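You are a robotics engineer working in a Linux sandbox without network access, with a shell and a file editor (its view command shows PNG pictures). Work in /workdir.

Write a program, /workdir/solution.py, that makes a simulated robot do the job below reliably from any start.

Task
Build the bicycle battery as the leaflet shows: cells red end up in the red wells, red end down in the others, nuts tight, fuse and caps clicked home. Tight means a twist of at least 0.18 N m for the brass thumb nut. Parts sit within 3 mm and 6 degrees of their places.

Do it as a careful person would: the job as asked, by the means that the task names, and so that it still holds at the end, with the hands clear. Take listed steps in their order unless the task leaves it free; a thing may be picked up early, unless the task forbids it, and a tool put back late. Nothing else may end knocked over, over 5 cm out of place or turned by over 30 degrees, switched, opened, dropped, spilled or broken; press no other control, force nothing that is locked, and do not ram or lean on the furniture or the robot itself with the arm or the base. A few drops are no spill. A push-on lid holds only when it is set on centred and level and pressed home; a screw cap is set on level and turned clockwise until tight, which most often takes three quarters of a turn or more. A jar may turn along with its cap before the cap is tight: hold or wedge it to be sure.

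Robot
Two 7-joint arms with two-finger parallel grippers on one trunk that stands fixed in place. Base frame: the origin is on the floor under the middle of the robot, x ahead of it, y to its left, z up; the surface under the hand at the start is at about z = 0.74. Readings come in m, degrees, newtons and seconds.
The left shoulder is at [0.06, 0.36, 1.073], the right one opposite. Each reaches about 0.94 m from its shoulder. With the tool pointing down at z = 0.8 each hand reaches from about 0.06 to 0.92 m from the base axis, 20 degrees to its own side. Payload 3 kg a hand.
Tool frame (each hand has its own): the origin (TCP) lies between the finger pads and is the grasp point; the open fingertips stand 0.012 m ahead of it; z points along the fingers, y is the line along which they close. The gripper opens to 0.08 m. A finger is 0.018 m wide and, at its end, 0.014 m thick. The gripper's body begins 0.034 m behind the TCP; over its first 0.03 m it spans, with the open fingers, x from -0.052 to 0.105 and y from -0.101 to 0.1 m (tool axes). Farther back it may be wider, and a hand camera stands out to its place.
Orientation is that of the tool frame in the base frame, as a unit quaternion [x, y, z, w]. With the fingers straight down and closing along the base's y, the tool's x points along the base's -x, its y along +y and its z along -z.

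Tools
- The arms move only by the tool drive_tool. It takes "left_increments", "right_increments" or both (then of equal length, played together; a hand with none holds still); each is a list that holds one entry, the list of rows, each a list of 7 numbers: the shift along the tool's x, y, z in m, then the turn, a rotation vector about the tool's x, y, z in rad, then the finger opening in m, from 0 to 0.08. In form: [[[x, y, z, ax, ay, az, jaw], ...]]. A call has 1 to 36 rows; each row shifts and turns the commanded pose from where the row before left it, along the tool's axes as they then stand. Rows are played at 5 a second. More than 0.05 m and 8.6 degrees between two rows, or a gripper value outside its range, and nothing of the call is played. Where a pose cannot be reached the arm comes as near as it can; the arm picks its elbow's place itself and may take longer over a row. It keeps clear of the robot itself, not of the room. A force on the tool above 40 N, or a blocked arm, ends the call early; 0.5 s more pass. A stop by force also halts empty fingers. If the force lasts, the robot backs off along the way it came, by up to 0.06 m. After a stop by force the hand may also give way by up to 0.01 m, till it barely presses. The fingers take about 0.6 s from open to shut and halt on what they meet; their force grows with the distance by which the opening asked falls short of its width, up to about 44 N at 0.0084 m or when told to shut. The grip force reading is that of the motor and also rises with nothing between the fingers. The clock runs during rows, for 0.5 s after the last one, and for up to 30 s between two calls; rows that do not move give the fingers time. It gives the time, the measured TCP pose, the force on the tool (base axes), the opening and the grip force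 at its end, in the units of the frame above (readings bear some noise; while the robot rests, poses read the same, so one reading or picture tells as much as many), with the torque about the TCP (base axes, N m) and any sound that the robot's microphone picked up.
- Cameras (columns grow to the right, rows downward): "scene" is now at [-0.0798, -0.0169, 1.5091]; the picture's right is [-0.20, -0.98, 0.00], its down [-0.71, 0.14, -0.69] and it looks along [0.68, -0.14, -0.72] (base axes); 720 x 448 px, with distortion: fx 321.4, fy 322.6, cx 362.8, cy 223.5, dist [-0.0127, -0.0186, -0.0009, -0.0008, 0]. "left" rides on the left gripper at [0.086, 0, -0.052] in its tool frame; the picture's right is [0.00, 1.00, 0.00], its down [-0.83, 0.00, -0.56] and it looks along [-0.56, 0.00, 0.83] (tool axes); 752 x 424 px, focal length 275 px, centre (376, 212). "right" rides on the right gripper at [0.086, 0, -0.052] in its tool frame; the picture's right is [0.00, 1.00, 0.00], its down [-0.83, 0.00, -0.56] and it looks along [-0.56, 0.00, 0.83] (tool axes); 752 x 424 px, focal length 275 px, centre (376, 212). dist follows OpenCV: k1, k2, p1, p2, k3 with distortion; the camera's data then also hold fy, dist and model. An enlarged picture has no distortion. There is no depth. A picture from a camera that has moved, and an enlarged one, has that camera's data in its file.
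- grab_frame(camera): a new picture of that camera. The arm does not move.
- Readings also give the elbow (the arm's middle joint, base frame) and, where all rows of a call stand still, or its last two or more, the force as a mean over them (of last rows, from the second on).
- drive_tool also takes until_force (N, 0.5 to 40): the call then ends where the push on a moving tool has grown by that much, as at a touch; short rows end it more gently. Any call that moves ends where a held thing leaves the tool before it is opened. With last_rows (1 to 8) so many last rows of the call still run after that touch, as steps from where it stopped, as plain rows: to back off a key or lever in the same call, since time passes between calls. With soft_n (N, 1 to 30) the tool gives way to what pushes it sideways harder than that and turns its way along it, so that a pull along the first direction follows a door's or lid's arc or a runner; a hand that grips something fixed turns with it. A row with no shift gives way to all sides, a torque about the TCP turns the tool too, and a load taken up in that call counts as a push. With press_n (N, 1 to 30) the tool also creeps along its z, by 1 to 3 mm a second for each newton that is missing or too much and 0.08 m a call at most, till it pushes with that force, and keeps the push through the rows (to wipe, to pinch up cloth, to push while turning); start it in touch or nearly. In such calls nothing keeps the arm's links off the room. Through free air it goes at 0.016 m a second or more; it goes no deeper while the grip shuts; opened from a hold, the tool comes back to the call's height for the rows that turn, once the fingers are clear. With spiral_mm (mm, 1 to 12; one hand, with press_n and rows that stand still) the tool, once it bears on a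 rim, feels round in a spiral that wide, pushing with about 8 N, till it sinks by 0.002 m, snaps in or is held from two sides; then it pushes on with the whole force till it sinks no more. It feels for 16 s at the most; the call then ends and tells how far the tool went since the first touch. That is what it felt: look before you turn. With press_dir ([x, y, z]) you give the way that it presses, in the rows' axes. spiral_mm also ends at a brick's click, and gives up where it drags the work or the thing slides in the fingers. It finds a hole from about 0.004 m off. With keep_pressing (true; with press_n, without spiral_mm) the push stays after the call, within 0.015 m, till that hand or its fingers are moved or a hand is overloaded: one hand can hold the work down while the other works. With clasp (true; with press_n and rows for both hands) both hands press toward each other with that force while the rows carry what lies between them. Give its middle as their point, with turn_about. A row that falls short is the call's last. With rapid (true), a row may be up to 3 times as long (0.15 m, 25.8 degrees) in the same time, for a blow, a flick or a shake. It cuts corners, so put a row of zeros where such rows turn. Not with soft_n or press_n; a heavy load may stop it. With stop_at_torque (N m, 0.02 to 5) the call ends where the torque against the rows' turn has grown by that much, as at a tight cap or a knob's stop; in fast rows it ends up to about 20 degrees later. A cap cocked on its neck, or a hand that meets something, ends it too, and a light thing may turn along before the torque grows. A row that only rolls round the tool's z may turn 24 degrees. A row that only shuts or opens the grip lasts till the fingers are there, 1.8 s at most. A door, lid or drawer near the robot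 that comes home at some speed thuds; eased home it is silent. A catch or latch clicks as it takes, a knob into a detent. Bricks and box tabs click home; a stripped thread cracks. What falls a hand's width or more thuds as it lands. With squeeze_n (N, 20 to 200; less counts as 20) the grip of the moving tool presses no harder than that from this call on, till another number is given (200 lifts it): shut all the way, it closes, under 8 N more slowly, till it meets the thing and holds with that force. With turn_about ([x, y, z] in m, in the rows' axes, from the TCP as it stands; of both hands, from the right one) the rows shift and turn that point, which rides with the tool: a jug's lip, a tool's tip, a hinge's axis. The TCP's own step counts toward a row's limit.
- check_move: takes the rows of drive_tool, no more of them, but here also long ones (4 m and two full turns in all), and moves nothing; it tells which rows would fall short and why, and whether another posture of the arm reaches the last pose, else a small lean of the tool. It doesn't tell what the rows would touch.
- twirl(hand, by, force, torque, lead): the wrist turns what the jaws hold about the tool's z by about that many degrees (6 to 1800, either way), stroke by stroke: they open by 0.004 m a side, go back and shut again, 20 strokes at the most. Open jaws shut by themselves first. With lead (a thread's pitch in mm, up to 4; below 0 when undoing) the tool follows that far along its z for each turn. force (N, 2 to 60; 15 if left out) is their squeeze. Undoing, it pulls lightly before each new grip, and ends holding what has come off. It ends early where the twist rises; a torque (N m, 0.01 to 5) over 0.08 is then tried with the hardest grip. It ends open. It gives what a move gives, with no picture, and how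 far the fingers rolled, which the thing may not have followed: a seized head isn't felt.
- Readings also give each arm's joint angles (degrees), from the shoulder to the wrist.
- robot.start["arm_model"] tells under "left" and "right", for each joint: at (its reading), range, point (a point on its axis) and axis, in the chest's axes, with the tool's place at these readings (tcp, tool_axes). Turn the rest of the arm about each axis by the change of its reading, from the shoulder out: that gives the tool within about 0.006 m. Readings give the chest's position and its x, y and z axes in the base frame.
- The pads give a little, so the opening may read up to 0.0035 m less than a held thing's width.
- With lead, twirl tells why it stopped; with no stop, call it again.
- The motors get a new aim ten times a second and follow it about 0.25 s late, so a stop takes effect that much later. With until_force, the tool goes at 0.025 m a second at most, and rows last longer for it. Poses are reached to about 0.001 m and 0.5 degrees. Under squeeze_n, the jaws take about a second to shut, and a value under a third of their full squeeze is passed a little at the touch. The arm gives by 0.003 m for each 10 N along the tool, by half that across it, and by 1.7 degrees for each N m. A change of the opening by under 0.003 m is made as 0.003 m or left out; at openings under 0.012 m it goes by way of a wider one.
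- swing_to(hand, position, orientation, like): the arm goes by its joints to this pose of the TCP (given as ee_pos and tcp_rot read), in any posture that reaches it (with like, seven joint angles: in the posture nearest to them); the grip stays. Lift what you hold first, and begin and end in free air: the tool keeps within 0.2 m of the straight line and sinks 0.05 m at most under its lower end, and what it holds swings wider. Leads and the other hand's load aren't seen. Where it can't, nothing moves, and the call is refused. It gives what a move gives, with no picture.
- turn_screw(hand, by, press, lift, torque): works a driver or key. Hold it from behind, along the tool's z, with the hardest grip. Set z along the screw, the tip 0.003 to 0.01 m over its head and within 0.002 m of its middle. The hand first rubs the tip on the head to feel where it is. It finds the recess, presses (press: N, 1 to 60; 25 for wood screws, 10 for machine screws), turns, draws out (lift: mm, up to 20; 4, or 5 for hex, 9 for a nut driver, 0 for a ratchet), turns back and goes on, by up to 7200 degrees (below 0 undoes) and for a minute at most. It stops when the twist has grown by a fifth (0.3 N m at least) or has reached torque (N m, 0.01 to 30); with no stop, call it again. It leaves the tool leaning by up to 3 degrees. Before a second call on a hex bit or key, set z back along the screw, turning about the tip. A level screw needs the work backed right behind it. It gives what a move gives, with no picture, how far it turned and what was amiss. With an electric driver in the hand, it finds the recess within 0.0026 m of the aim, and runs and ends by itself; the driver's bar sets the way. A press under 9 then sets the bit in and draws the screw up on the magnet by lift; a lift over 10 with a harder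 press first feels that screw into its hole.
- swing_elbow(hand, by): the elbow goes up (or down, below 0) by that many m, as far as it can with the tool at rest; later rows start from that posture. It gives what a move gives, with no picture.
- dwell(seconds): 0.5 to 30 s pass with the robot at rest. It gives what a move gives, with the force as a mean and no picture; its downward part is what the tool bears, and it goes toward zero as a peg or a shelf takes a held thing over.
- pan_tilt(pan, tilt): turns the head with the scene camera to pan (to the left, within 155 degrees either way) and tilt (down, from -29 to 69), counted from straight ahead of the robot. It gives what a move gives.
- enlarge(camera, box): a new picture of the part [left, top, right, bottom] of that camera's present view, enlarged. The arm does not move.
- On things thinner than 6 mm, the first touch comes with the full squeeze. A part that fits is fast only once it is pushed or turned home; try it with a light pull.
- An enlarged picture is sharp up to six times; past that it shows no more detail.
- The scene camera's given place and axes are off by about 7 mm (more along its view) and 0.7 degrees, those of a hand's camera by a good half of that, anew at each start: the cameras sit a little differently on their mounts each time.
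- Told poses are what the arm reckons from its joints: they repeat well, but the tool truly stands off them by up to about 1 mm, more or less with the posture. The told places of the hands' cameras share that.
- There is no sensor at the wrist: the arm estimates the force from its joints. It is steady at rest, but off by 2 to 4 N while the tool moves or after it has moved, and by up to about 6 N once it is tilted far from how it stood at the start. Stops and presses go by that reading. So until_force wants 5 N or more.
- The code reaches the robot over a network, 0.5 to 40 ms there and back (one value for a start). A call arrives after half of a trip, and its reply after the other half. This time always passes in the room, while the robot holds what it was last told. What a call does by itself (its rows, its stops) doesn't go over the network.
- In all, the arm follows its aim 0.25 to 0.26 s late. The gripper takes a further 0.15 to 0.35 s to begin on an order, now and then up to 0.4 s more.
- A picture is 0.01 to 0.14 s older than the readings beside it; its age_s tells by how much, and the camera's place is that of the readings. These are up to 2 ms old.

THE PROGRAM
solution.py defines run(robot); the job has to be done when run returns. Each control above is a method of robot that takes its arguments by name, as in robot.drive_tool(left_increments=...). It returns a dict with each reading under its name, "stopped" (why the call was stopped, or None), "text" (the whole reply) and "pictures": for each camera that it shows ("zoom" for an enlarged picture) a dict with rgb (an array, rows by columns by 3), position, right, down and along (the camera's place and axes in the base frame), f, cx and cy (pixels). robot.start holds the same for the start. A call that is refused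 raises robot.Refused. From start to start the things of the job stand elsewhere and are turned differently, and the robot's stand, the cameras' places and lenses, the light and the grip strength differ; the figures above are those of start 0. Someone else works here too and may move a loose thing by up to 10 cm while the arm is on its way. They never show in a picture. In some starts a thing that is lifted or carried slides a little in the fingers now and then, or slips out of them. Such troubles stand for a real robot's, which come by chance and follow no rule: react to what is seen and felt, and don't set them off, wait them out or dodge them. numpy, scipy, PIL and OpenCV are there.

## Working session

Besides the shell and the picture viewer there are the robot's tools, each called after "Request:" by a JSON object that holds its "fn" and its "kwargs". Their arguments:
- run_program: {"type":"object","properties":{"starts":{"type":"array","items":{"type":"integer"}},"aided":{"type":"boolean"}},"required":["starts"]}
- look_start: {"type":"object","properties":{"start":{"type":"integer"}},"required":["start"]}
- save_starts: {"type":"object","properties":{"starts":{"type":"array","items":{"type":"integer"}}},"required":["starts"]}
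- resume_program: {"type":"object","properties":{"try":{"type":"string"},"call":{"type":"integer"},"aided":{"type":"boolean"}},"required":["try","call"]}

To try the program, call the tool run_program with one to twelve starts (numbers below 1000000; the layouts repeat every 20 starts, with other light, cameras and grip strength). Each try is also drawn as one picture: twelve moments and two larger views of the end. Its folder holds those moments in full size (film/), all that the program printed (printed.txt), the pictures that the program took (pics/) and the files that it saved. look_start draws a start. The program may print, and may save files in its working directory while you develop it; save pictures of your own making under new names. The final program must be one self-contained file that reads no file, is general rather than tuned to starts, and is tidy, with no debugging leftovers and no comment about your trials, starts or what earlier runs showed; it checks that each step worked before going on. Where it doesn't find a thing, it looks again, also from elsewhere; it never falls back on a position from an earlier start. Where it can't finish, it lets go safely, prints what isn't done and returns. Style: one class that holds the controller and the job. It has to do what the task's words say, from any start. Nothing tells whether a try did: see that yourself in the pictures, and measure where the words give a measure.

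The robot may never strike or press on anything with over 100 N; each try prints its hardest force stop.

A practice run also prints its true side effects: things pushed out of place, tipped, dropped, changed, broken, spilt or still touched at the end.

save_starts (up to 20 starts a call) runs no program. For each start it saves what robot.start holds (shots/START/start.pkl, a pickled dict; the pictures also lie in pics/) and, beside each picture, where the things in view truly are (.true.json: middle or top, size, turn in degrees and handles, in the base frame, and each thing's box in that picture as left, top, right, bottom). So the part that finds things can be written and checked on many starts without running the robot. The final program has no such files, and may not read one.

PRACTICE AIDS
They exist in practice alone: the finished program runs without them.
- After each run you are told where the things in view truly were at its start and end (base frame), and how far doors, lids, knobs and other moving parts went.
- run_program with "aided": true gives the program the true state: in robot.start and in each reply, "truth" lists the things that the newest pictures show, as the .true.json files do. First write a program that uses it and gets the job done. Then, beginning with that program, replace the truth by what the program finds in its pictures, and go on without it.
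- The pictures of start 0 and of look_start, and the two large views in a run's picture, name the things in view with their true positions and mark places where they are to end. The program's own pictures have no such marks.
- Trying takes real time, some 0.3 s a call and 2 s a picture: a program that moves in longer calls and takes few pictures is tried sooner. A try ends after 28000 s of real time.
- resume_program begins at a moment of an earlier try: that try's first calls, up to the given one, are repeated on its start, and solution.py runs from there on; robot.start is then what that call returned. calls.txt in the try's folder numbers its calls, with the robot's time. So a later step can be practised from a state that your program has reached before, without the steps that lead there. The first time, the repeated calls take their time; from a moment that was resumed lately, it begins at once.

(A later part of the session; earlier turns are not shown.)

```bash
cd /workdir; sed -n 345,832p src/e_job.py
```

```text
    def ways(self, kind, frames, holds, terrain, aim):
        """For each hand and grip, the best way to "take", "leave" or "seat" a part in one of these poses."""
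        handling, options, best = HANDLING[kind], [], {}
        easy_lift, most_slant = (handling.drop, handling.lean) if aim == "seat" else (handling.slack, 50)
        most_lift = (10 if aim == "leave" else easy_lift) + (self.load is not None)
        wound = 170 if (aim, kind) == ("seat", "nut") else 0
        for index, grip in enumerate(holds):
            tools = [(frame, frame @ grip.tool) for frame in frames if slant_of(frame @ grip.tool) <= most_slant
                     and in_bounds(carry(frame @ grip.tool, (0, 0, -200)))]
            if not tools:
                continue
            slants = np.radians([slant_of(tool) for _, tool in tools])
            floor = np.maximum(TABLE + 13 * np.cos(slants) + 8 * np.sin(slants) - [t[2, 3] for _, t in tools], 0)
            points = hand_points(min(grip.width + handling.play, 80))
            lifts = np.array([terrain.lift([tool for _, tool in tools], points, margin) for margin in MARGINS])
            costs = np.array(list(MARGINS.values()))[:, None] + 2 * (lifts - floor) / (easy_lift + 2) + 5 * slants
            costs[lifts > floor + most_lift] = np.inf
            options += [(index, Way(cost.min() + grip.cost, frame, tool, lift[cost.argmin()]))
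                        for (frame, tool), cost, lift in zip(tools, costs.T, lifts.T) if cost.min() < np.inf]
        for hand, arm in self.arm.items() if options else []:
            tools = [raised(way.tool, lift) for _, way in options for lift in (way.lift, 965 - way.tool[2, 3])]
            rooms = arm.solve(tools)[1].reshape(-1, 2).min(1)
            for (index, way), room in zip(options, rooms):
                wrist = abs(arm.heading(way.tool) - arm.bearing(way.tool) - wound)
                cost = way.cost + max(0, 25 - room) / 4 + wrist / 60 + self.setbacks(hand, way.tool)
                if room > 6 and ((hand, index) not in best or cost < best[hand, index].cost):
                    best[hand, index] = way._replace(cost=cost)
        return best

    def setbacks(self, hand, tool):
        """The cost of a hand's failures at this place, the more so in much the same attitude."""
        return sum(4 + 10 * (norm(twist(inv(other) @ tool)[3:]) < 20)
                   for one, other in self.balked if one == hand and norm((other - tool)[:2, 3]) < 25)

    def ways_at(self, frame, holds, terrain, aim):
        kind = self.todo[0][0]
        return self.ways(kind, [frame @ turn for turn in symmetries(kind)], holds, terrain, aim)

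    def seat_costs(self):
        """For each hand and grip, what it costs to put the next part on a seat."""
        terrain, costs = self.terrain(), {}
        for kind, seat in self.seats():
            for key, way in self.ways_at(self.base @ seat, grips(kind), terrain, "seat").items():
                costs[key] = min(costs.get(key, np.inf), way.cost)
        return costs

    def free_places(self, kind):
        """A few places on the table, apart from each other, with room for a part."""
        room = CELL * cv2.distanceTransform(np.uint8(self.free & (self.terrain().height <= TABLE)), cv2.DIST_L2, 5)
        size = max(math.hypot(SHAPE[kind][0].half_x, SHAPE[kind][0].half_y), 25)
        merit = np.where(room > size + 12, np.minimum(room - size, 60), -np.inf)
        merit -= np.linalg.norm(PLACES - (480, 0), axis=2) / 6
        places = []
        while merit.max() > -np.inf and len(places) < 4:
            place = PLACES[np.unravel_index(merit.argmax(), MAP_SIZE)]
            places.append(at(*place, TABLE))
            merit[np.linalg.norm(PLACES - place, axis=2) < 110] = -np.inf
        return places

    def rests(self):
        """Poses in which the next part can be left on the table."""
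        kind = self.todo[0][0]
        lies = [] if kind == "fuse" else [at(yaw=yaw) for yaw in range(0, 180, 180 if SHAPE[kind][0].round else 45)]
        lies += [at(yaw=yaw) @ tipped(kind, by) for by in TIPPED.get(kind, ()) for yaw in range(0, 360, 45)]
        return [place @ lie for place in self.free_places(kind) for lie in lies]

    def relays(self, costs):
        """Each rest with the cost of going on from it. Lowers the grips' costs by going over rests."""
        terrain, frames, holds = self.terrain(), self.rests(), grips(self.todo[0][0])
        takes, leaves = ([self.ways_at(frame, holds, terrain, aim) for frame in frames] for aim in ("take", "leave"))
        for _ in range(3):
            onward = [min((way.cost + costs.get(key, np.inf) + 15 for key, way in ways.items()), default=np.inf)
                      for ways in takes]
            for ways, cost in zip(leaves, onward):
                for key, way in ways.items():
                    costs[key] = min(costs.get(key, np.inf), way.cost + cost)
        return frames, onward

    def load_way(self, frames, aim):
        """The best way to bring the load into one of these poses, or None."""
        hand, kind, held, width = self.load
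        return self.ways(kind, frames, [Grip(inv(held), width, 0)], self.terrain(), aim).get((hand, 0))

    # --------------------------------------------------------------------------- taking a part

    def best_pick(self):
        """The part, hand, grip and way that do the next step most easily, or None. Strays come first."""
        holds, onward = grips(self.todo[0][0]), self.seat_costs()
        picks = [(thing, key, way) for thing in self.loose()
                 for key, way in self.ways_at(thing.pose, holds, self.terrain(thing), "take").items()]
        if picks and not any(key in onward for _, key, _ in picks):
            self.relays(onward)
        totals = [way.cost + onward.get(key, 0 if thing.is_fallen_cover else np.inf) + 3 * (key[0] not in self.out)
                  - 100 * (thing.spread is ASKEW) for thing, key, way in picks]
        if min(totals, default=np.inf) == np.inf:
            return None
        thing, (hand, index), way = picks[np.argmin(totals)]
        return thing, hand, holds[index], way

    def look_closely(self, hand, thing, views):
        """Takes one more picture of a part and corrects its pose by all of them."""
        views.append(self.close_up(hand, thing.body, rim=6 if views else 18))
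        found = thing.inspect(views, self.bodies(thing), *(2, 0) if views[1:] else (5, 12))
        newest = fit(views[-1:], thing.shape, found.pose, [0.5] * 6, 0.6, self.bodies(thing))
        if (found.support < 0.45 or newest.support < 0.35 or not has_its_colour(thing.kind, found.pose, views[-1])
                or self.trust(Thing(thing.kind, found.pose)) == 0):
            self.doubts.append(thing)
            raise Trouble("it is not where it was seen")
        thing.pose = found.pose

    def visit(self, thing):
        """Looks at a part from right over it."""
        above = Grip(at(z=CLEAR + 20) @ downward(), 70, 0)
        frames = [at(*thing.middle[:2], 0, yaw) for yaw in FULL_TURN]
        ways = self.ways(thing.kind, frames, [above], self.terrain(), "take")
        if ways:
            (hand, _), way = min(ways.items(), key=lambda item: item[1].cost)
            self.travel(hand, way.tool, jaw=80)
            self.look_closely(hand, thing, [])

    def take(self):
        pick = self.best_pick()
        if pick is None:
            for thing in self.loose():
                self.visit(thing)
            pick = self.best_pick()
        if pick is None:
            if any(self.nudge(thing) for thing in self.loose()):
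                raise Trouble("it had to be pushed into the open")
            self.doubts += self.loose()
            raise Trouble("no hand can take it")
        thing, hand, grip, way = pick
        thing.pose, views = way.frame, []
        self.travel(hand, way.tool, jaw=grip.width + HANDLING[thing.kind].play)
        for height in (25, 0):
            self.look_closely(hand, thing, views)
            way = self.ways(thing.kind, [thing.pose], [grip], self.terrain(thing), "take").get((hand, 0))
            if way is None:
                return
            self.lower(hand, raised(way.tool, way.lift + height), force=10 if height else 7)
        if thing.is_fallen_cover:
            self.stand_up(hand, thing)
            raise Trouble("it had to be stood up")
        self.grasp(hand, thing, grip)
        self.put()

    def stand_up(self, hand, cover):
        """Rolls the cover upright by its posts, within the place where it lies; they alone would not bear it.

        It pivots in the fingers at first. Then the hand turns along, as far as there is room.
        """
        ahead, posts, side = cover.pose[:3, 2], carry(cover.pose, (0, 0, 111)), SHAPE["cover"][0].half_y
        axis, tool, opening = np.cross(ahead, (0, 0, 1)), self.tcp(hand), self.jaw[hand]
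        for turn in (62, 47, 32, 17):
            poses = []
            for angle in range(0, 91, 3):
                out, up, _ = carry(at(yaw=angle), (111, side, 0))
                place = posts + min(0, out + 2 * side - 111) * ahead + (0, 0, up - side)
                poses.append(pose(place, axis * max(0, angle + turn - 90)) @ at(*-posts) @ tool)
            if (self.arm[hand].solve(poses)[1].min() > 6
                    and self.terrain(cover).lift(poses[10:], hand_points(opening), 5).max() == 0):
                break
        self.things.remove(cover)
        self.set_jaw(hand, 0, squeeze_n=20)
        self.play(hand, poses + poses[-1:], until_force=15)
        self.set_jaw(hand, opening)

    def nudges(self, thing):
        """Ways to push a part to where it can be taken: the cost, the hand, and the tool's first and last pose."""
        kind, shell, terrain = thing.kind, thing.shell, self.terrain(thing)
        low, core = shell[:, 2].min(), shell + (thing.middle - shell) * (0.4, 0.4, 0)
        tips = [Grip(downward(yaw, lean) @ at(z=-12), -HANDLING[kind].play, 0)
                for yaw in range(0, 360, 30) for lean in (0, 25, -25, 45, -45)]
        for yaw in FULL_TURN:
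            ahead = at(*thing.middle[:2], low + min(np.ptp(shell[:, 2]) / 3, 7), yaw)
            shifts = [at(*ahead[:2, 0] * far) for far in range(10, 141, 10)]
            open_way = np.cumprod(terrain.lift(shifts, core, 0) < 4).sum()
            if open_way < 4:
                continue
            behind = ahead @ at(carry(inv(ahead), shell)[:, 0].min() - 18)
            pushes = self.ways(kind, [behind], tips, terrain, "take")
            for count in range(4, open_way + 1, 5) if pushes else []:
                end = shifts[count - 1]
                takes = self.ways_at(end @ thing.pose, grips(kind), terrain, "take").values()
                if not takes or not self.free[map_index(carry(end, thing.middle))]:
                    continue
                for (hand, _), way in pushes.items():
                    tools = [shift @ raised(way.tool, way.lift) for shift in [at(), *shifts[:count + 1]]]
                    if terrain.lift(tools, hand_points(0), 2).max() < 1:
                        yield way.cost + min(take.cost for take in takes) + count / 2, hand, tools[0], tools[-1]

    def nudge(self, thing):
        """Pushes a part into the open with the shut fingers. Tells whether there was a way to."""
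        for _, hand, first, last in sorted(self.nudges(thing), key=lambda push: push[0]):
            if self.arm[hand].solve([last])[1][0] > 3:
                self.travel(hand, first, jaw=0)
                self.lower(hand, first, force=7)
                self.things.remove(thing)
                self.move(hand, last, step=5, until_force=8)
                return True
        return False

    def grasp(self, hand, thing, grip):
        """Shuts the jaws on a part and measures how it sits in them, while it still stands."""
        self.set_jaw(hand, 0, squeeze_n=HANDLING[thing.kind].squeeze)
        if not 0.4 * grip.width < self.opening(hand) < grip.width + 3:
            self.balked.append((hand, self.tcp(hand)))
            self.doubts.append(thing)
            self.set_jaw(hand, grip.width + HANDLING[thing.kind].play)
            raise Trouble("the jaws didn't take it")
        view, tilt = self.close_up(hand, thing.body), 3 if thing.spread is ASKEW else 0.3
        aside = (inv(view.tcp) @ thing.pose @ grip.tool)[1, 3]
        best = centred = Fit(at(*-aside * view.tcp[:3, 1]) @ thing.pose, 0.3, 0)
        for turn in (0, 22, -22) if self.opening(hand) < grip.width - 3.5 else [0]:
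            if best.support < 0.6:
                guess = at(*thing.middle, turn) @ at(*-thing.middle) @ centred.pose
                found = fit([view], thing.shape, guess, (2, 2, tilt, tilt, tilt, 4), 3, self.bodies(thing))
                best = found if found.support > best.support + 0.1 and found.count > FEW else best
        self.things.remove(thing)
        self.astray = True
        self.load = Load(hand, thing.kind, inv(view.tcp) @ best.pose, self.opening(hand))
        self.rise(hand)

    def check_load(self):
        if self.load and self.opening(self.load.hand) < self.load.width - 4:
            self.load = None
            raise Trouble("it slipped out of the fingers")

    def measure_load(self):
        """Follows the load if it has slid in the fingers. Tells whether it is found there, or hidden by them."""
        guess, shape = self.held_body()
        view, others = self.close_up(self.load.hand, (guess, shape), rim=10), self.bodies()
        best = steady = fit([view], shape, guess, (0.15, 0.3, 0.15, 0.4, 0.15, 0.3), 1, others, view.tcp)
        if steady.count < FEW:
            best = steady = Fit(guess, 0.5 + steady.support / 2, 0)
        for slide, turn in product((0, 5), (0, 6, -6, 15, -15)):
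            if best.support < 0.8:
                slid = view.tcp @ pose((0, 0, slide), (0, turn, 0)) @ self.load.pose
                found = fit([view], shape, slid, (3, 0.3, 2, 0.5, 3, 0.5), 3, others, view.tcp)
                if found.support > max(best.support, steady.support + 0.1) and found.count > FEW:
                    best = found
        if best.support > 0.4:
            self.load = self.load._replace(pose=inv(view.tcp) @ best.pose)
        return best.support > 0.4

    # -------------------------------------------------------------------------- putting it down

    def put(self):
        kind = self.load.kind
        ways = [(self.load_way([self.base @ step[1] @ turn for turn in symmetries(kind)], "seat"), step)
                for step in self.seats()]
        ways = [(way, step) for way, step in ways if way]
        if ways:
            self.insert(*min(ways, key=lambda pair: pair[0].cost))
        else:
            self.set_down(*self.relays(self.seat_costs()))

    def set_down(self, frames, onward=None):
        """Leaves the load on the table in the handiest of these poses, or else as it hangs from the upright hand."""
        hand, kind, held, _ = self.load
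        ways = [self.load_way([frame @ turn for turn in symmetries(kind)], "leave") for frame in frames]
        totals = [way.cost + cost if way else np.inf for way, cost in zip(ways, onward or [0] * len(ways))]
        if min(totals, default=np.inf) < np.inf:
            way = ways[np.argmin(totals)]
        else:
            lie = raised(downward() @ held, -Thing(kind, downward() @ held).shell[:, 2].min())
            frames = [place @ at(yaw=yaw) @ lie for place in self.free_places(kind) for yaw in FULL_TURN]
            way = self.load_way(frames, "leave")
        if way is None:
            raise Trouble("there is no place for it")
        self.travel(hand, way.tool)
        self.lower(hand, raised(way.tool, way.lift + 12))
        self.move(hand, raised(way.tool, way.lift + 4), raised(way.tool, way.lift - 1), step=3, until_force=6)
        self.check_load()
        self.things.append(Thing(kind, way.frame))
        self.astray = False
        self.let_go()
        self.rise(hand)

    def let_go(self):
        load, self.load = self.load, None
        if load:
            self.set_jaw(load.hand, load.width + HANDLING[load.kind].play)

    def peek(self, hand, tool, aside):
        """Goes to where the camera sees the battery past the load."""
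        tools = [self.aloft(hand, self.base @ at(y=y) @ inv(self.base) @ tool) for y in {-aside, 0, aside}]
        lifts = self.terrain().lift(tools, self.bulk(hand), 10)
        tools = [raised(tool, lift) for tool, lift in zip(tools, lifts)]
        views = [View(self.lens[hand], hand, tool, self.load.width, self.mount[hand]) for tool in tools]
        seen = [len(view.edges(self.base, self.battery(), [(view.tcp @ self.load.pose, SHAPE[self.load.kind])])[0])
                for view in views]
        rooms = self.arm[hand].solve(tools)[1]
        self.travel(hand, tools[np.argmax(np.minimum(seen, 300) / 4 + np.minimum(rooms, 40) - 99 * (rooms < 3)
                                          - lifts / 4)])

    def insert(self, way, step):
        """Brings the load over its seat, by the camera, and lowers it onto it."""
        hand, kind = self.load[:2]
        handling, target = HANDLING[kind], inv(self.base) @ way.frame
        self.peek(hand, way.tool, handling.aside)
        if not self.measure_load():
            self.set_down(self.rests())
            raise Trouble("it sits oddly in the fingers")
        for _ in range(1 if handling.aside else 2):
            way = self.load_way([self.locate_battery(hand, kind) @ target], "seat")
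            if way is None:
                return
            if handling.aside:
                self.travel(hand, way.tool)
            if self.tcp(hand)[2, 3] > way.tool[2, 3] + handling.entry + 7:
                self.lower(hand, raised(way.tool, handling.entry + 4))
        self.heard = ""
        if kind == "fuse":
            self.plug_in(way)
        elif not self.push_in(way):
            raise Trouble("it didn't go in")
        if kind == "nut":
            self.screw_down(hand, step)
        self.let_go()
        self.confirm(hand, step)

    def plug_in(self, way):
        """Pushes the fuse into its narrow slot, aimed by a close-up of that; anew while it jams in the mouth."""
        hand, handling = self.load.hand, HANDLING["fuse"]
        socket, height = placed(SHAPE["board"][1:3], at(z=-9.4)), handling.entry
        for aside in (0, 0, 0.7, -0.7, 0):
            self.move(hand, raised(way.tool, height + 3), step=5)
            view = self.close_up(hand, (way.frame, socket), rim=10)
            found = fit([view], socket, way.frame, (1, 0.5, 0.5, 0.05, 0.05, 0.1), 1.5, [self.held_body()], way.frame)
            tool = at(*(found.pose @ at(aside) - way.frame)[:2, 3]) @ way.tool
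            self.settle(hand, raised(tool, height + 2.5))
            self.move(hand, raised(tool, -16), step=2, until_force=handling.push)
            self.check_load()
            height = (self.tcp(hand) - tool)[2, 3]
            if self.clicked() or height < 3.7:
                break

    def push_in(self, way):
        """Lowers the load onto its seat, centring it anew if it catches. Tells whether it may be let go."""
        hand, kind = self.load[:2]
        handling, tight = HANDLING[kind], kind in SITS_ON
        top, end = handling.entry + 3, -16 if tight else way.lift or -2.5
        for _ in range(3):
            self.settle(hand, raised(way.tool, top))
            heights = {z for z in [*np.arange(top - 2, top - 11, -2), end + 4, end + 2] if end < z < top} | {end}
            self.move(hand, *[raised(way.tool, height) for height in sorted(heights, reverse=True)],
                      step=2 if tight else 5, until_force=handling.push)
            self.check_load()
            if tight and not self.clicked():
                self.measure_load()
            part = self.held_body()[0]
            guided = (part - way.frame)[2, 3] < (handling.entry - 1.4 if tight else handling.drop + 2.5)
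            if self.clicked() or guided and tilt_of(part) < 8:
                return True
            top = self.tcp(hand)[2, 3] - way.tool[2, 3] + 1
        return tight

    def confirm(self, hand, step):
        """Presses a part home where it needs that, and ticks its step off if it then sits right."""
        kind = step[0]
        self.rise(hand)
        for force in (24, 30, 35, 38, None):
            part = self.find_on_seat(hand, step, HANDLING[kind].entry / 2)
            if part is None:
                raise Trouble("it is not on its seat")
            height = (part - self.base @ step[1])[2, 3]
            if height < 2.9 and (kind not in SITS_ON or self.clicked() or force is None and height < 1):
                break
            if force is None or kind in ("nut", "spacer"):
                raise Trouble("it doesn't go down")
            if kind == "fuse" and tilt_of(part) > 10:
                return self.take_back(hand, step)
            hand = self.press(hand, step, force)
        self.todo = [other for other in self.todo if other is not step]
        self.built.append(step)
        self.mapped &= kind != "board"
        self.astray = False

    def find_on_seat(self, hand, step, likely):
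        """The pose of a part on its seat, looked for there and at a likely height over it; None if it is not seen."""
        kind, seat = step[0], self.base @ step[1]
        view = self.close_up(hand, (seat, SHAPE[kind]), rim=20)
        rest = [other for other in [("base", at()), *self.built] if other is not step]
        others = [(self.base @ place, SHAPE[name]) for name, place in rest]
        others += [thing.body for thing in self.things] + [self.held_body()] * self.holds(hand)
        best = best_of(fit([view], SHAPE[kind], raised(seat, up), (0.6, 0.6, 3, 0.5, 0.5, 0.5), 2.5, others)
                       for up in (0, likely))
        if kind == "fuse" and best.support < 0.75:
            tipped = [seat @ pose((-tip / 12, 0, 4), (0, tip, 0)) for tip in (-24, -12, 12, 24)]
            best = best_of([best] + [fit([view], SHAPE[kind], one, (2, 2, 2, 5, 5, 5), 2.5, others) for one in tipped])
        return best.pose if best.support > 0.55 and has_its_colour(kind, best.pose, view) else None

    def hover(self, hand, step, grip):
        """Goes over a seat with this hand or, if need be, the other. Gives the hand and its pose for the grip."""
        kind, seat = step
        ways = self.ways(kind, [self.base @ seat @ turn for turn in symmetries(kind)], [grip], self.terrain(), "seat")
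        if not ways:
            raise Trouble("no hand can get at it")
        hand = hand if (hand, 0) in ways else next(iter(ways))[0]
        tool = inv(self.base) @ ways[hand, 0].tool
        self.travel(hand, self.base @ tool, jaw=40)
        return hand, self.locate_battery(hand, kind) @ tool

    def press(self, hand, step, force):
        """Pushes a part down with the shut fingers. Tells which hand did it."""
        top = max(prism.high for prism in SHAPE[step[0]] if prism.x == 0)
        hand, tool = self.hover(hand, step, Grip(at(z=top + 12) @ downward(90), -HANDLING[step[0]].play, 0))
        self.jaw[hand] = 0.0
        self.move(hand, raised(tool, self.tcp(hand)[2, 3] - tool[2, 3]), raised(tool, -22), step=2, until_force=force)
        self.jaw[hand] = 40.0
        self.rise(hand)
        return hand

    def take_back(self, hand, step):
        """Takes a fuse that stands tipped in its slot's mouth; the jaws set it upright as they shut."""
        grip = grips("fuse")[0]
        hand, tool = self.hover(hand, step, grip)
        self.lower(hand, raised(tool, 5))
        self.things.append(Thing("fuse", raised(tool @ inv(grip.tool), 5), ASKEW))
        self.grasp(hand, self.things[-1], grip)

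    def search_seats(self):
        """Looks whether a part that went astray is on a seat, and goes on with it there. Tells if so."""
        kind = self.todo[0][0]
        for step in self.seats():
            self.things = [thing for thing in self.things if not thing.is_like(Thing(kind, self.base @ step[1]))]
            ways = self.ways_at(self.base @ step[1], grips(kind), self.terrain(), "seat")
            if ways:
                (hand, index), way = min(ways.items(), key=lambda item: item[1].cost)
                self.travel(hand, way.tool, jaw=grips(kind)[index].width + HANDLING[kind].play)
                self.locate_battery(hand, kind)
                if self.find_on_seat(hand, step, HANDLING[kind].entry) is not None:
                    if kind == "nut":
                        self.screw_down(hand, step)
                    self.confirm(hand, step)
                    return True
        return False

    # ------------------------------------------------------------------------------- the nuts

    def roll(self, hand, start, axis, by, step, lead=0.0, **options):
        """Turns the tool from a pose clockwise about an upright axis, going down by the lead in each turn."""
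        angles = np.linspace(0, by, math.ceil(abs(by) / step) + 1)
        poses = [at(*axis, -lead * a / 360, -a) @ at(*-axis) @ start for a in angles]
        return self.play(hand, poses + poses[-1:], **options)

    def screw_down(self, hand, step):
        """Turns a nut down its stud, stroke by stroke, till it is tight.

        The twist is the torque that goes when the jaws open. The fingers slide round a tight nut
        before the battery turns along.
        """
        for _ in range(16):
            if not self.load:
                self.regrip(hand, step)
            axis = self.held_body()[0][:2, 3]
            room = max(self.arm[hand].rolls(self.reading[hand + "_joint angles"])[1] - 25, 1)
            free = self.roll(hand, raised(self.tcp(hand), -0.7), axis, room, 12, THREAD, stop_at_torque=0.3)
            if not free:
                self.roll(hand, self.tcp(hand), axis, 12, 3)
            torque = self.reading[hand + "_ft_torque"][2]
            self.let_go()
            if not free and torque - self.reading[hand + "_ft_torque"][2] > TIGHT:
                return
        raise Trouble("it doesn't get tight")

    def regrip(self, hand, step):
        """Winds the open hand back and takes the nut on its stud."""
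        tool, handling = self.tcp(hand), HANDLING["nut"]
        back = self.arm[hand].rolls(self.reading[hand + "_joint angles"])[0] + 20
        self.roll(hand, tool, tool[:2, 3], min(back, -1), 23.9)
        seat = self.locate_battery(hand, "nut") @ step[1]
        nut = self.find_on_seat(hand, step, min((tool - seat)[2, 3] - handling.height, handling.entry))
        if nut is None:
            raise Trouble("it is not on its stud")
        nut = raised(seat, (nut - seat)[2, 3])
        goal = at(*nut[:3, 3] + (0, 0, handling.height)) @ downward(yaw_of(self.tcp(hand)))
        if self.tcp(hand)[2, 3] > goal[2, 3] + 4:
            self.lower(hand, raised(goal, 2))
        self.settle(hand, goal)
        self.set_jaw(hand, 0, squeeze_n=handling.squeeze)
        self.load = Load(hand, "nut", inv(self.tcp(hand)) @ nut, 2 * SHAPE["nut"][0].half_x)
        self.check_load()


def run(robot):
    Job(robot).run()
```

```bash
cd /workdir; cat src/c_parts.py | sed -n 1,168p
```

```text
# ------------------------------------------------------------------------------------- the hand

HANDS = {"left": 1, "right": -1}
ENDS = (-1, 1)
EYE = (86, 0, -52)  # the camera's place in the tool frame


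def fingers(jaw, margin=0.0):
    """The two fingers in the tool frame."""
    return [box(width + 2 * margin, thick + 2 * margin, low, high + margin, y=side * (jaw + thick) / 2)
            for side in ENDS for width, thick, low, high in ((18, 14, -8, 12), (21, 26, -40, -8))]


def hand_points(jaw):
    """Points on the fingers, the gripper's body, its camera and the wrist, with a little room."""
    points = [(x, side * (jaw / 2 + y), z) for side in ENDS for x in (-8, 0, 8)
              for y, z in ((0, 13), (6, 13), (12, 13), (14, 6), (0, 0), (17, -4), (22, -12), (26, -24))]
    points += grid(range(-24, 25, 8), np.linspace(-100, 100, 26), [-30])
    points += grid(range(-52, -30, 7), range(-48, 49, 8), [-41])
    points += grid(range(56, 106, 7), range(-24, 25, 8), [-43]) + grid([110], range(-24, 25, 8), (-55, -70))
    points += grid((-32, 32), np.linspace(-100, 100, 26), [-50]) + grid((-24, 0, 24), (-104, 104), (-50, -80))
    points += ring(62, -75, 32) + ring(65, -130, 24) + ring(130, -200, 32)
    return np.array(points, float)


# ------------------------------------------------------------------------------------- the parts

TABLE, TRAY_TOP, WOOD_TOP = 740.0, 745.5, 757.0
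PITCH, STUD_X, POST_X, THREAD = 25.0, 74.0, 21.0, 1.25
WELLS = [(PITCH * (a - 2), PITCH * (b - 0.5), (a + b) % 2 == 0) for a in range(5) for b in range(2)]

SHAPE = {
    "leaflet": [box(431, 322, -2, 0, y=161)],
    "base": [box(176, 59, 0, 7.8), box(169.3, 52.7, 7.8, 30)]
            + [rod(3.95, 30, 120.8, e * STUD_X) for e in ENDS] + [rod(3.05, 122, 122, e * STUD_X) for e in ENDS]
            + [rod(11.8 if red else 11.45, 30, 30, x, y) for x, y, red in WELLS],
    "red cell": [rod(10.5, 0.8, 68.4), rod(8.45, -0.1, -0.1), rod(5.3, 69.3, 69.3)],
    "blue cell": [rod(10.5, 1.6, 69.2), rod(5.3, 0.7, 0.7), rod(8.45, 70, 70)],
    "spacer": [rod(8, 0, 36), rod(4.5, 0, 0), rod(4.5, 36, 36)],
    "holder": [box(169.3, 52.6, 0, 12)] + [rod(5.2, 12, 12, e * STUD_X) for e in ENDS]
              + [rod(11.7, 12, 12, x, y) for x, y, _ in WELLS],
    "board": [box(166, 48, 0, 8), box(24, 10, 8, 16), box(16, 3.3, 16, 16)]
             + [rod(4.5, 8, 8, e * STUD_X) for e in ENDS]
             + [box(10.3, 7.4, 8.2, 8.2, PITCH * k, e * 16.5) for k in range(-2, 3) for e in ENDS],
    "fuse": [box(18.9, 5.2, 6.6, 19)] + [box(5.4, 0.8, 0, 6.6, e * 4.6) for e in ENDS],
    "cover": [box(176, 59.6, 0, 107)] + [rod(4.4, 107, 107, e * STUD_X) for e in ENDS]
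             + [rod(r, low, high, e * POST_X) for e in ENDS
                for r, low, high in ((6.35, 107, 113), (5.6, 114, 114), (2.6, 114, 114))],
    "nut": [rod(12.1, 0.8, 11.3), rod(11.43, 12, 12), rod(4.24, 12, 12)],
    "cap": [rod(9.8, 0, 13.2), rod(9, 14, 14)],
}

# The leaflet's steps: each part with its seat in the base's frame. A "red cell" is one that is to
# stand red end up, a "blue cell" one that is to stand red end down.
STEPS = ([("red cell", at(x, y, 8)) for x, y, red in WELLS if red]
         + [("blue cell", at(x, y, 8)) for x, y, red in WELLS if not red]
         + [("spacer", at(e * STUD_X, 0, 30)) for e in ENDS]
         + [("holder", at(z=66)), ("board", at(z=78)), ("fuse", at(z=87.4)), ("cover", at(z=8))]
         + [("nut", at(e * STUD_X, 0, 115)) for e in ENDS]
         + [("cap", at(e * POST_X, 0, 115)) for e in ENDS])
SITS_ON = {"fuse": "board", "cap": "cover"}

# How a part is handled. height: the grasp point over its underside; play: the room around it in
# the open jaws; slack: how much higher it may be taken; entry: how far over its seat it first
# meets the battery; drop: how far over its seat it may be let go; lean: how far the tool may lean
# at the seat; aside: how far it is held to the side so that the camera sees the battery; push: the
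# force in N with which it is set on.
Handling = namedtuple("Handling", "height play squeeze slack entry drop lean aside push")
HANDLING = {
    "red cell": Handling(69, 10, 30, 1, 22, 16.5, 25, 0, 7),
    "blue cell": Handling(69, 10, 30, 1, 22, 16.5, 25, 0, 7),
    "spacer": Handling(39, 12, 30, 1, 92, 55, 50, 0, 7),
    "holder": Handling(13.5, 10, 30, 5, 56, 8, 30, 115, 7),
    "board": Handling(21, 10, 30, 3, 44, 4, 25, 115, 7),
    "fuse": Handling(20, 12, 40, 4, 6.6, 5, 50, 0, 18),
    "cover": Handling(101, 18, 40, 1, 82, 1, 25, 170, 7),
    "nut": Handling(13.5, 12, 40, 1, 7, 7.5, 4, 0, 6),
    "cap": Handling(14, 12, 30, 1, 7, 1, 25, 0, 24),
}


# By how much a part may be tipped when it is left on the table. A flat one then drops onto a face.
TIPPED = {"red cell": [90], "blue cell": [90], "spacer": [90], "fuse": [90], "nut": [25], "cap": [25, 112]}


def symmetries(kind):
    """The turns about its own z that leave a part as it is."""
    return [at(yaw=yaw) for yaw in range(0, 360, 15 if SHAPE[kind][0].round else 180)]


Grip = namedtuple("Grip", "tool width cost")


def grips(kind):
    """The ways to hold a part, well off the camera: the tool's pose in the part's frame, the jaws' width, a cost."""
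    body, height = SHAPE[kind][0], HANDLING[kind].height
    middle, result = (body.low + body.high) / 2, []
    if body.round or kind == "fuse":
        for lean in (0, 20, -20, 45, -45, 90, -90, 135, -135):
            z = middle + (height - middle) * max(0, math.cos(math.radians(lean)))
            result.append(Grip(at(z=z) @ downward(90, lean), 2 * body.half_x, 1 + min(abs(lean), 30) / 5))
    if body.round:
        for end in ENDS:
            result.append(Grip(at(z=middle) @ pose(turn=(90 * end, 0, 0)), body.high - body.low + 1.5, 12))
    elif kind == "fuse":
        for turn, lean, face in product((0, 22, -22, 68, -68, 90), (70, 90, 110), ENDS):
            tool = at(z=10) @ pose(turn=(0, turn, 0)) @ downward(90, face * lean)
            result.append(Grip(tool, 19 if turn in (0, 90) else 24, 8 if turn == 0 else 10 if turn == 90 else 14))
        result += grips_across(body, height, [0], [0], cost=5)
    elif kind == "cover":
        result += grips_across(body, height, (0, 45, -45), [0])
        # On its side it is taken by both posts, between the fingers' corners.
        result += [Grip(at(z=109) @ downward(90, 73 * e) @ at(9 * e, 0, -9), 54.7, 0) for e in ENDS]
    elif kind == "holder":
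        result += grips_across(body, height, (0, 25, -25, 50, -50, 70, -70), (0, 11, -11, 22, -22))
    else:
        result += grips_across(SHAPE[kind][1], height, [0], [0])
        result += [Grip(at(z=1.5, yaw=90) @ tool, 24, cost + 3) for tool, _, cost in result]
        result += grips_across(body, 13, (0, 35, -35, 68, -68), (0, 11, -11), cost=10)
    eyes = np.abs([carry(grip.tool, EYE) - (0, 0, middle) for grip in result])
    gaps = np.maximum(eyes - (body.half_x, body.half_y, body.high - middle), 0)
    return [grip for grip, gap in zip(result, gaps) if norm(gap) > 30]


def grips_across(block, height, shifts, rolls, cost=0):
    """Grips across a block's width: shifted along it, leaning, and rolled about its length."""
    result = []
    for shift, lean, roll in product(shifts, (0, 12, -12, 24, -24, 36, -36, 48, -48), rolls):
        deeper = block.half_y * abs(math.sin(math.radians(roll))) - 8 * abs(math.sin(math.radians(lean)))
        tool = at(shift, 0, height - deeper) @ pose(turn=(roll, 0, 0)) @ downward(0, lean)
        result.append(Grip(tool, 2 * block.half_y, cost + abs(shift) / 12 + abs(lean) / 5 + abs(roll) / 1.5))
    return result


# --------------------------------------------------------------------------- how the things look

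# Ranges of hue, saturation and brightness, with the table's green brought to TABLE_COLOUR.
TABLE_COLOUR = np.array([89, 112, 88])
COLOURS = {
    "table": (72, 175, 0.08, 0.48, 0.15, 0.8),
    "green": (110, 160, 0.42, 1, 0.12, 9),
    "dark": (-60, 300, 0, 1, 0, 0.28),
    "red": (-25, 14, 0.38, 1, 0.2, 9),
    "orange": (14, 42, 0.55, 1, 0.55, 9),
    "wood": (17, 40, 0.3, 0.7, 0.3, 9),
    "brass": (20, 85, 0.12, 1, 0.3, 9),
    "yellow": (42, 78, 0.2, 1, 0.5, 9),
    "blue": (175, 225, 0.22, 1, 0.15, 9),
    "white": (-60, 300, 0, 0.24, 0.62, 9),
    "grey": (-60, 300, 0, 0.22, 0.31, 0.85),
}

# A way in which a thing may be found: its pose over a point of the table, the turns to try, how
# uncertain that pose is, the spots at which it shows colours (after "no": doesn't show them), and
# how much a match counts.
Look = namedtuple("Look", "kind rest yaws spread spots weight", defaults=[1.0])
LEVEL, RACKED, ASKEW = (6, 6, 1, 0.1, 0.1, 6), (6, 6, 3, 0.1, 0.1, 6), (8, 8, 10, 12, 12, 4)
SLOTTED = (6, 6, 2, 3, 2, 10)
HALF_TURN, FULL_TURN = range(0, 180, 4), range(0, 360, 15)


def tipped(kind, by=90):
    """A part that is tipped over by this angle, on the origin."""
    frame = pose(turn=(by, 0, 0))
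    points = corners(frame, SHAPE[kind][:1])
    return at(*-points.mean(0)[:2], -points[:, 2].min()) @ frame
```

```bash
cd /workdir; cat dev/x_slot.py; cat dev/log.py; cat dev/ed.py; sed -n 1,66p src/c_survey.py; sed -n 78,129p src/b_view.py
```

```text
class Done(Exception): pass
def scan(s,way):
    hand=s.load.hand; socket=placed(SHAPE["board"][1:3], at(z=-9.4)); seat=way.frame
    def blades(view):
        held,sh=s.held_body(); ray=held[:3,3]-view.camera[:3,3]; ray/=norm(ray); QUIET[0]=True
        b=best_of(fit([view],sh[1:],at(*ray*d)@held,(10,.5,10,1,1,1),.6,[(at(*ray*d)@held,sh[:1])],view.tcp) for d in (-4,-2,0,2,4)); QUIET[0]=False
        print('  blades %.2f n%d'%b[1:],(inv(held)@b.pose)[:3,3])
        if b.support>.7: s.load=s.load._replace(pose=inv(view.tcp)@b.pose)
    def aim(seat):
        s.move(hand, raised(seat@inv(s.load.pose), 10), step=3)
        view = s.close_up(hand, (seat, socket), rim=12); blades(view)
        found = fit([view], socket, seat, (1, 0.5, 0.5, 0.05, 0.05, 0.1), 1.5, [s.held_body()], seat)
        return at(*(found.pose - seat)[:2, 3]) @ seat if found.support>.7 else seat
    def poke(seat,along,across,force):
        tool=at(*(seat@at(along,across)-seat@inv(s.load.pose)@s.load.pose)[:3,3])@at(*(seat-s.held_body()[0])[:3,3])@s.tcp(hand)
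        s.settle(hand, raised(tool, 8.5)); a=(inv(seat)@s.held_body()[0])[:3,3]
        s.move(hand, raised(tool,-12), step=1, until_force=force)
        b=twist(inv(seat)@s.held_body()[0]); v=s.close_up(hand,(seat,socket),rim=12)
        print('SCAN',along,across,force,'v%d'%v.n,'from',a,'to',b,s.heard)
    s.move(hand, raised(way.tool, 12), step=5); seat=aim(seat)
    print('tool x in seat frame',(inv(way.frame)@way.tool)[:3,0])
    for along,across in [(0,y) for y in (0,.5,-.5,1,-1,1.5,-1.5,2,-2,2.6,-2.6)]+[(x,0) for x in (.5,-.5,1,-1,1.5,-1.5)]:
        seat=aim(seat); poke(seat,along,across,6)
    for force in (6,9,12,15,18,21):
        seat=aim(seat); poke(seat,0,0,force)
        if s.clicked(): break
    raise Done()
Dev.plug_in=scan
def EXPERIMENT(j):
    try: j.run()
    except Done: pass


import pickle, sys, time, traceback, builtins
LOGF=open('log.txt','w')
def print(*a,**k):
    builtins.print(*a,file=LOGF,flush=True)
    if a and str(a[0]).startswith(('Not done','The battery is b','PART','CRASH')): builtins.print(*a)
np.set_printoptions(precision=2, suppress=True, linewidth=220)
LENS = np.array([[0, -0.8290, -0.5592, 86], [1, 0, 0, 0], [0, -0.5592, 0.8290, -52], [0, 0, 0, 1]])
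LOG={'views':[],'fits':[],'states':[]}; CALLS=[0]; QUIET=[False]
_fit=fit
def fit(views,shape,guess,spread,reach,bodies=(),axes=np.eye(4),mount_spread=None):
    r=_fit(views,shape,guess,spread,reach,bodies,axes,mount_spread)
    if not QUIET[0]:
        f=sys._getframe(1)
        while f.f_code.co_name in('locate','best_of','<listcomp>','<genexpr>') or f.f_code.co_name=='fit_mount': f=f.f_back
        LOG['fits'].append(dict(tag=f.f_code.co_name,views=[v.n for v in views],shape=[tuple(p) for p in shape],guess=guess,pose=r.pose,support=r.support,count=r.count,spread=tuple(spread),reach=reach,axes=axes,mount=views[0].mount,bodies=[(a,[tuple(p) for p in b]) for a,b in bodies]))
        d=twist(inv(guess)@r.pose)
        print(f"      fit#{len(LOG['fits'])-1} {f.f_code.co_name} v{views[-1].n} s={r.support:.2f} n={r.count} d={r.pose[:3,3]-guess[:3,3]} r={d[3:]}")
    return r
class Counting:
    def __init__(s,r): s.r=r; s.start=r.start; s.Refused=r.Refused; CALLS[0]=CALL0
    def __getattr__(s,n):
        def call(**k):
            CALLS[0]+=1
            try: return getattr(s.r,n)(**k)
            except s.Refused as e: print('   REFUSED',n,e); raise
        return call
KEEP=('mount','calibrated','out','base','wood','free','jaw')
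class Dev(Job):
    def p(s,*a): print(f"[{s.reading['time_s']:.0f}s c{CALLS[0]}]",*a)
    def picture(s,hand,window=None):
        v=super().picture(hand,window); v.n=len(LOG['views']); d=dict(v.__dict__)
        d['rgb']=cv2.imencode('.jpg',v.rgb.astype(np.uint8),[cv2.IMWRITE_JPEG_QUALITY,96,cv2.IMWRITE_JPEG_SAMPLING_FACTOR,cv2.IMWRITE_JPEG_SAMPLING_FACTOR_444])[1]; d['call']=CALLS[0]; d['tag']=sys._getframe(2).f_code.co_name
        LOG['views'].append(d); return v
    def note(s,reply):
        super().note(reply)
        t=[l for l in reply['text'].split('\n') if l and not l.startswith(('left_','right_','chest','head','time_s','right joints','left joints','stopped in row'))]
        if t: print('      >>',[l[:200] for l in t])
    def play(s,h,poses,**k):
        ok=super().play(h,poses,**k); f=sys._getframe(1)
        while f.f_code.co_name in('move','roll','set_jaw'): f=f.f_back
        if not ok or k: print(f"      play c{CALLS[0]} {f.f_code.co_name} {h} ok={ok} {k} z={s.tcp(h)[2,3]:.1f} err={s.tcp(h)[:3,3]-poses[-1][:3,3]} rot={twist(inv(poses[-1])@s.tcp(h))[3:]} F={s.reading[h+'_contact_force']} T={s.reading[h+'_ft_torque']} jaw={s.opening(h):.1f}/{s.reading[h+'_gripper_force']:.0f}N {str(s.reading['stopped'])[:90]}")
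        return ok
    def unwind(s,h):
        q=s.reading[h+'_joint angles']; c=CALLS[0]; super().unwind(h)
        if CALLS[0]>c: s.p('   swing',h,q,'->',s.reading[h+'_joint angles'])
    def identify(s):
        QUIET[0]=True; t=time.process_time()
        try: m=super().identify()
        finally: QUIET[0]=False
        s.p(f'identify {time.process_time()-t:.0f}s missing',dict(+m),'base',None if s.base is None else (s.base[:2,3],round(yaw_of(s.base),1)))
        print('      '+' '.join(f"{t.kind[:3]}{t.quality*100:.0f}({t.middle[0]:.0f},{t.middle[1]:.0f})" for t in s.things)); s.snap('identify'); return m
    def calibrate(s):
        super().calibrate(); s.p('calibrated',{h:np.r_[m[:3,3],twist(inv(LENS)@m)[3:]] for h,m in s.mount.items()}); s.snap('calibrated')
    def grasp(s,h,thing,grip):
        s.p('GRASP',thing.kind,h,'at',thing.middle,'tilt %.0f slant %.0f'%(tilt_of(thing.pose),slant_of(s.tcp(h))),'grip',twist(grip.tool)[:3],'q',np.round(s.reading[h+'_joint angles'])); super().grasp(h,thing,grip)
    def insert(s,way,step):
        s.p('INSERT',step[0],step[1][:2,3],'cost %.1f lift %.1f slant %.0f'%(way.cost,way.lift,slant_of(way.tool)),'held',(s.load.pose@at(z=HANDLING[step[0]].height))[:3,3]); super().insert(way,step)
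    def let_go(s):
        l=s.load
        if l: a=np.array(s.reading[l.hand+'_ft_torque'])
        super().let_go()
        if l and l.kind=='nut': print('      >> twist %.2f'%(a[2]-s.reading[l.hand+'_ft_torque'][2]),a-s.reading[l.hand+'_ft_torque'],'yaw %.1f'%yaw_of(s.base))
    def nudge(s,thing):
        s.snap('nudge'); s.p('NUDGE',thing.kind,thing.middle); r=super().nudge(thing); s.p('   nudged',r); return r
    def take(s):
        if any(t.spread is ASKEW for t in s.loose()) and 'holder'!=s.todo[0][0]!='board': s.p('STRAYS',[(round(t.quality,2),t.middle.round().tolist(),round(tilt_of(t.pose))) for t in s.loose() if t.spread is ASKEW]); s.snap('stray')
        super().take()
    def set_down(s,*a):
        s.p('SET DOWN',s.load.kind); super().set_down(*a); s.snap('set down')
    def confirm(s,h,step):
        super().confirm(h,step); s.p('DONE' if not s.load else 'TOOK BACK',step[0],len(s.built),'base',s.base[:2,3],round(yaw_of(s.base),1)); s.snap('done '+step[0])
    def snap(s,tag):
        st={k:getattr(s,k) for k in KEEP}; st.update(things=[(t.kind,t.pose,t.spread is ASKEW) for t in s.things],built=[[x is b for x in STEPS].index(True) for b in s.built],load=s.load and tuple(s.load))
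        import zlib
        LOG['states'].append((CALLS[0],tag,zlib.compress(pickle.dumps(st))))
    def restore(s,blob):
        import zlib,base64
        st=pickle.loads(zlib.decompress(base64.b64decode(blob)))
        for k in KEEP: setattr(s,k,st[k])
        s.things=[Thing(k,p,ASKEW if a else LEVEL) for k,p,a in st['things']]; s.built=[STEPS[i] for i in st['built']]; s.todo=[x for i,x in enumerate(STEPS) if i not in st['built']]
        s.load=st['load'] and Load(*st['load'])
        if abs(s.mount['left'][0,3])<20: s.mount={h:LENS@m for h,m in s.mount.items()}; s.calibrated=False
        first=[True]; survey=s.survey
        def skip():
            if first[0] and (s.loose() or s.load) and not RESURVEY: first[0]=False; s.mapped=True
            else: survey()
        s.survey=skip
TRIES=8; CALL0=0; STATE=None; RESURVEY=False; EXPERIMENT=None
def run(robot):
    j=Dev(Counting(robot)); t=time.time()
    if STATE: j.restore(STATE)
    try: EXPERIMENT(j) if EXPERIMENT else j.run()
    except Exception: print('CRASH',traceback.format_exc())
    finally: pickle.dump(LOG,open('log.pkl','wb')); j.p('END real %.0fs cpu %.0fs'%(time.time()-t,time.process_time()))
def sub(p,a,b):
    s=open(p).read(); assert s.count(a)==1,(p,a,s.count(a)); open(p,'w').write(s.replace(a,b))
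def meth(name,new,p='/workdir/src/e_job.py'):
    """replace a whole method"""
    import re
    s=open(p).read(); m=re.search(r'^    def '+name+r'\(.*?(?=^    def |^    # ---|^    @|^\S|\Z)',s,re.S|re.M); assert m,name
    tail=m.group(0)[len(m.group(0).rstrip('\n')):]
    open(p,'w').write(s[:m.start()]+(new.strip('\n')+tail if new else '')+s[m.end():])
G='/workdir/src/a_geometry.py'; V='/workdir/src/b_view.py'; S='/workdir/src/c_survey.py'; P='/workdir/src/c_parts.py'; J='/workdir/src/e_job.py'; A='/workdir/src/d_arm.py'
# ------------------------------------------------------------------------------ finding the parts

CELL, MAP_CORNER, MAP_SIZE = 2.0, np.array([60.0, -760.0]), (540, 760)
PLACES = MAP_CORNER + CELL * np.mgrid[:MAP_SIZE[0], :MAP_SIZE[1]].transpose(1, 2, 0)


def in_bounds(points):
    """Whether points lie over the part of the table that is well away from the walls."""
    return (points[..., 0] < 910) & (np.abs(points[..., 1]) < 550)


def map_index(points):
    """The row and column of the table's map under each point."""
    index = np.round((points[..., :2] - MAP_CORNER) / CELL).astype(int)
    return tuple(np.moveaxis(np.clip(index, 0, np.array(MAP_SIZE) - 1), -1, 0))


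class Thing:
    """A thing of the job, where it was last seen."""

    def __init__(self, kind, frame, spread=LEVEL, shape=None, quality=1.0):
        self.kind, self.pose, self.spread, self.quality = kind, frame, spread, quality
        self.shape = shape or SHAPE[kind]

    @property
    def middle(self):
        return corners(self.pose, self.shape[:1]).mean(0)

    @property
    def shell(self):
        return carry(self.pose, outline(self.shape, np.zeros(3), 8)[0])

    @property
    def body(self):
        return self.pose, self.shape

    @property
    def is_fallen_cover(self):
        return self.kind == "cover" and tilt_of(self.pose) > 60

    def is_like(self, other):
        """Whether the other is the same sort of part, in much the same place, along the same line."""
        return (self.kind.split()[-1] == other.kind.split()[-1] and norm(self.middle - other.middle) < 14
                and abs(self.pose[:3, 2] @ other.pose[:3, 2]) > 0.7)

    def locate(self, views, bodies=(), reach=4.0, around=0.0):
        """Fits the thing near its pose. Till it fits well, other slants and places around are tried."""
        slants = [(0, 0), (20, 0), (-20, 0), (0, 9), (0, -9)] if self.spread is ASKEW else [(0, 0)]
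        shifts = [(0, 0, 0)] + (ring(around / 2, 0, 6) + ring(around, 0, 12) if around else [])
        best, top = Fit(self.pose, 0.0, 0), at(z=self.shape[0].high)
        for shift, slant in product(shifts, slants):
            if best.support < 0.8:
                guess = at(*shift) @ self.pose @ top @ pose(turn=(*slant, 0)) @ inv(top)
                best = best_of([best, fit(views, self.shape, guess, self.spread, reach, bodies)])
        return best

    def inspect(self, views, bodies, reach, around):
        """Locates the thing; where that goes much better if it lies askew, it is taken to do so."""
        found = self.locate(views, bodies, reach, around)
        if found.support < 0.75 and self.spread is not ASKEW:
            askew = Thing(self.kind, found.pose, ASKEW).locate(views, bodies, reach, around / 2)
            if askew.support > found.support + 0.15:
                found, self.spread = askew, ASKEW
        return found




def best_of(fits):
    return max(fits, key=lambda one: one.support)


def fit(views, shape, guess, spread, reach, bodies=(), axes=np.eye(4), mount_spread=None):
    """Lays a shape's edges on those in the views.

    spread: how far the pose may be from the guess (along the x, y, z of axes, and about them).
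    reach: how far edges are looked for at first. With mount_spread, the camera's mount is fitted too.
    Gives the pose, the share of the visible edge points that were met, and their number.
    """
    frame, mount = guess, views[0].mount
    turn = axes[:3, :3].T @ guess[:3, :3]
    weight = block_diag(turn, turn, np.eye(6)) / np.r_[spread, mount_spread or [1e-6] * 6][:, None]
    weight = weight.T @ weight
    support, count = 0.0, 0
    for share in (1, 0.7, 0.45, 0.25, 0.1, 0, 0):
        slopes, offsets, scales, count = [], [], [], 0
        for view in views:
            points, pixels, normals = view.edges(frame, shape, bodies)
            if len(points) == 0:
                continue
            to_camera = inv(view.camera) @ frame
            local = carry(to_camera, points)
            span = max(3.0, round(max(share * reach, 0.6) * view.f / np.median(local[:, 2])))
            offset, found = view.step_near(pixels, normals, span)
            seen = np.c_[normals, -(normals * local[:, :2]).sum(1) / local[:, 2]] * view.f / local[:, 2:]
            own = seen @ to_camera[:3, :3]
            slope = np.c_[own, np.radians(np.cross(points, own)), -seen, -np.radians(np.cross(local, seen))]
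            slopes.append(slope[found])
            offsets.append(offset[found])
            scales.append(np.full(found.sum(), span / 4))
            count += len(points)
        if count < 8:
            return Fit(frame, 0.0, count)
        slope, offset, scale = np.vstack(slopes), np.concatenate(offsets), np.concatenate(scales)
        gone = np.r_[twist(inv(guess) @ frame), twist(inv(mount) @ views[0].mount)]
        step = np.zeros(12)
        for _ in range(5):
            trust = 0.25 / (scale ** 2 + (offset - slope @ step) ** 2)
            step = np.linalg.solve(slope.T @ (trust[:, None] * slope) + weight,
                                   slope.T @ (trust * offset) - weight @ gone)
        support = float((np.abs(offset - slope @ step) < 2 * scale).sum() / count)
        frame = frame @ pose(step[:3], step[3:6])
        if mount_spread:
            for view in views:
                view.mount = view.mount @ pose(step[6:9], step[9:])
    return Fit(frame, support, count)
```

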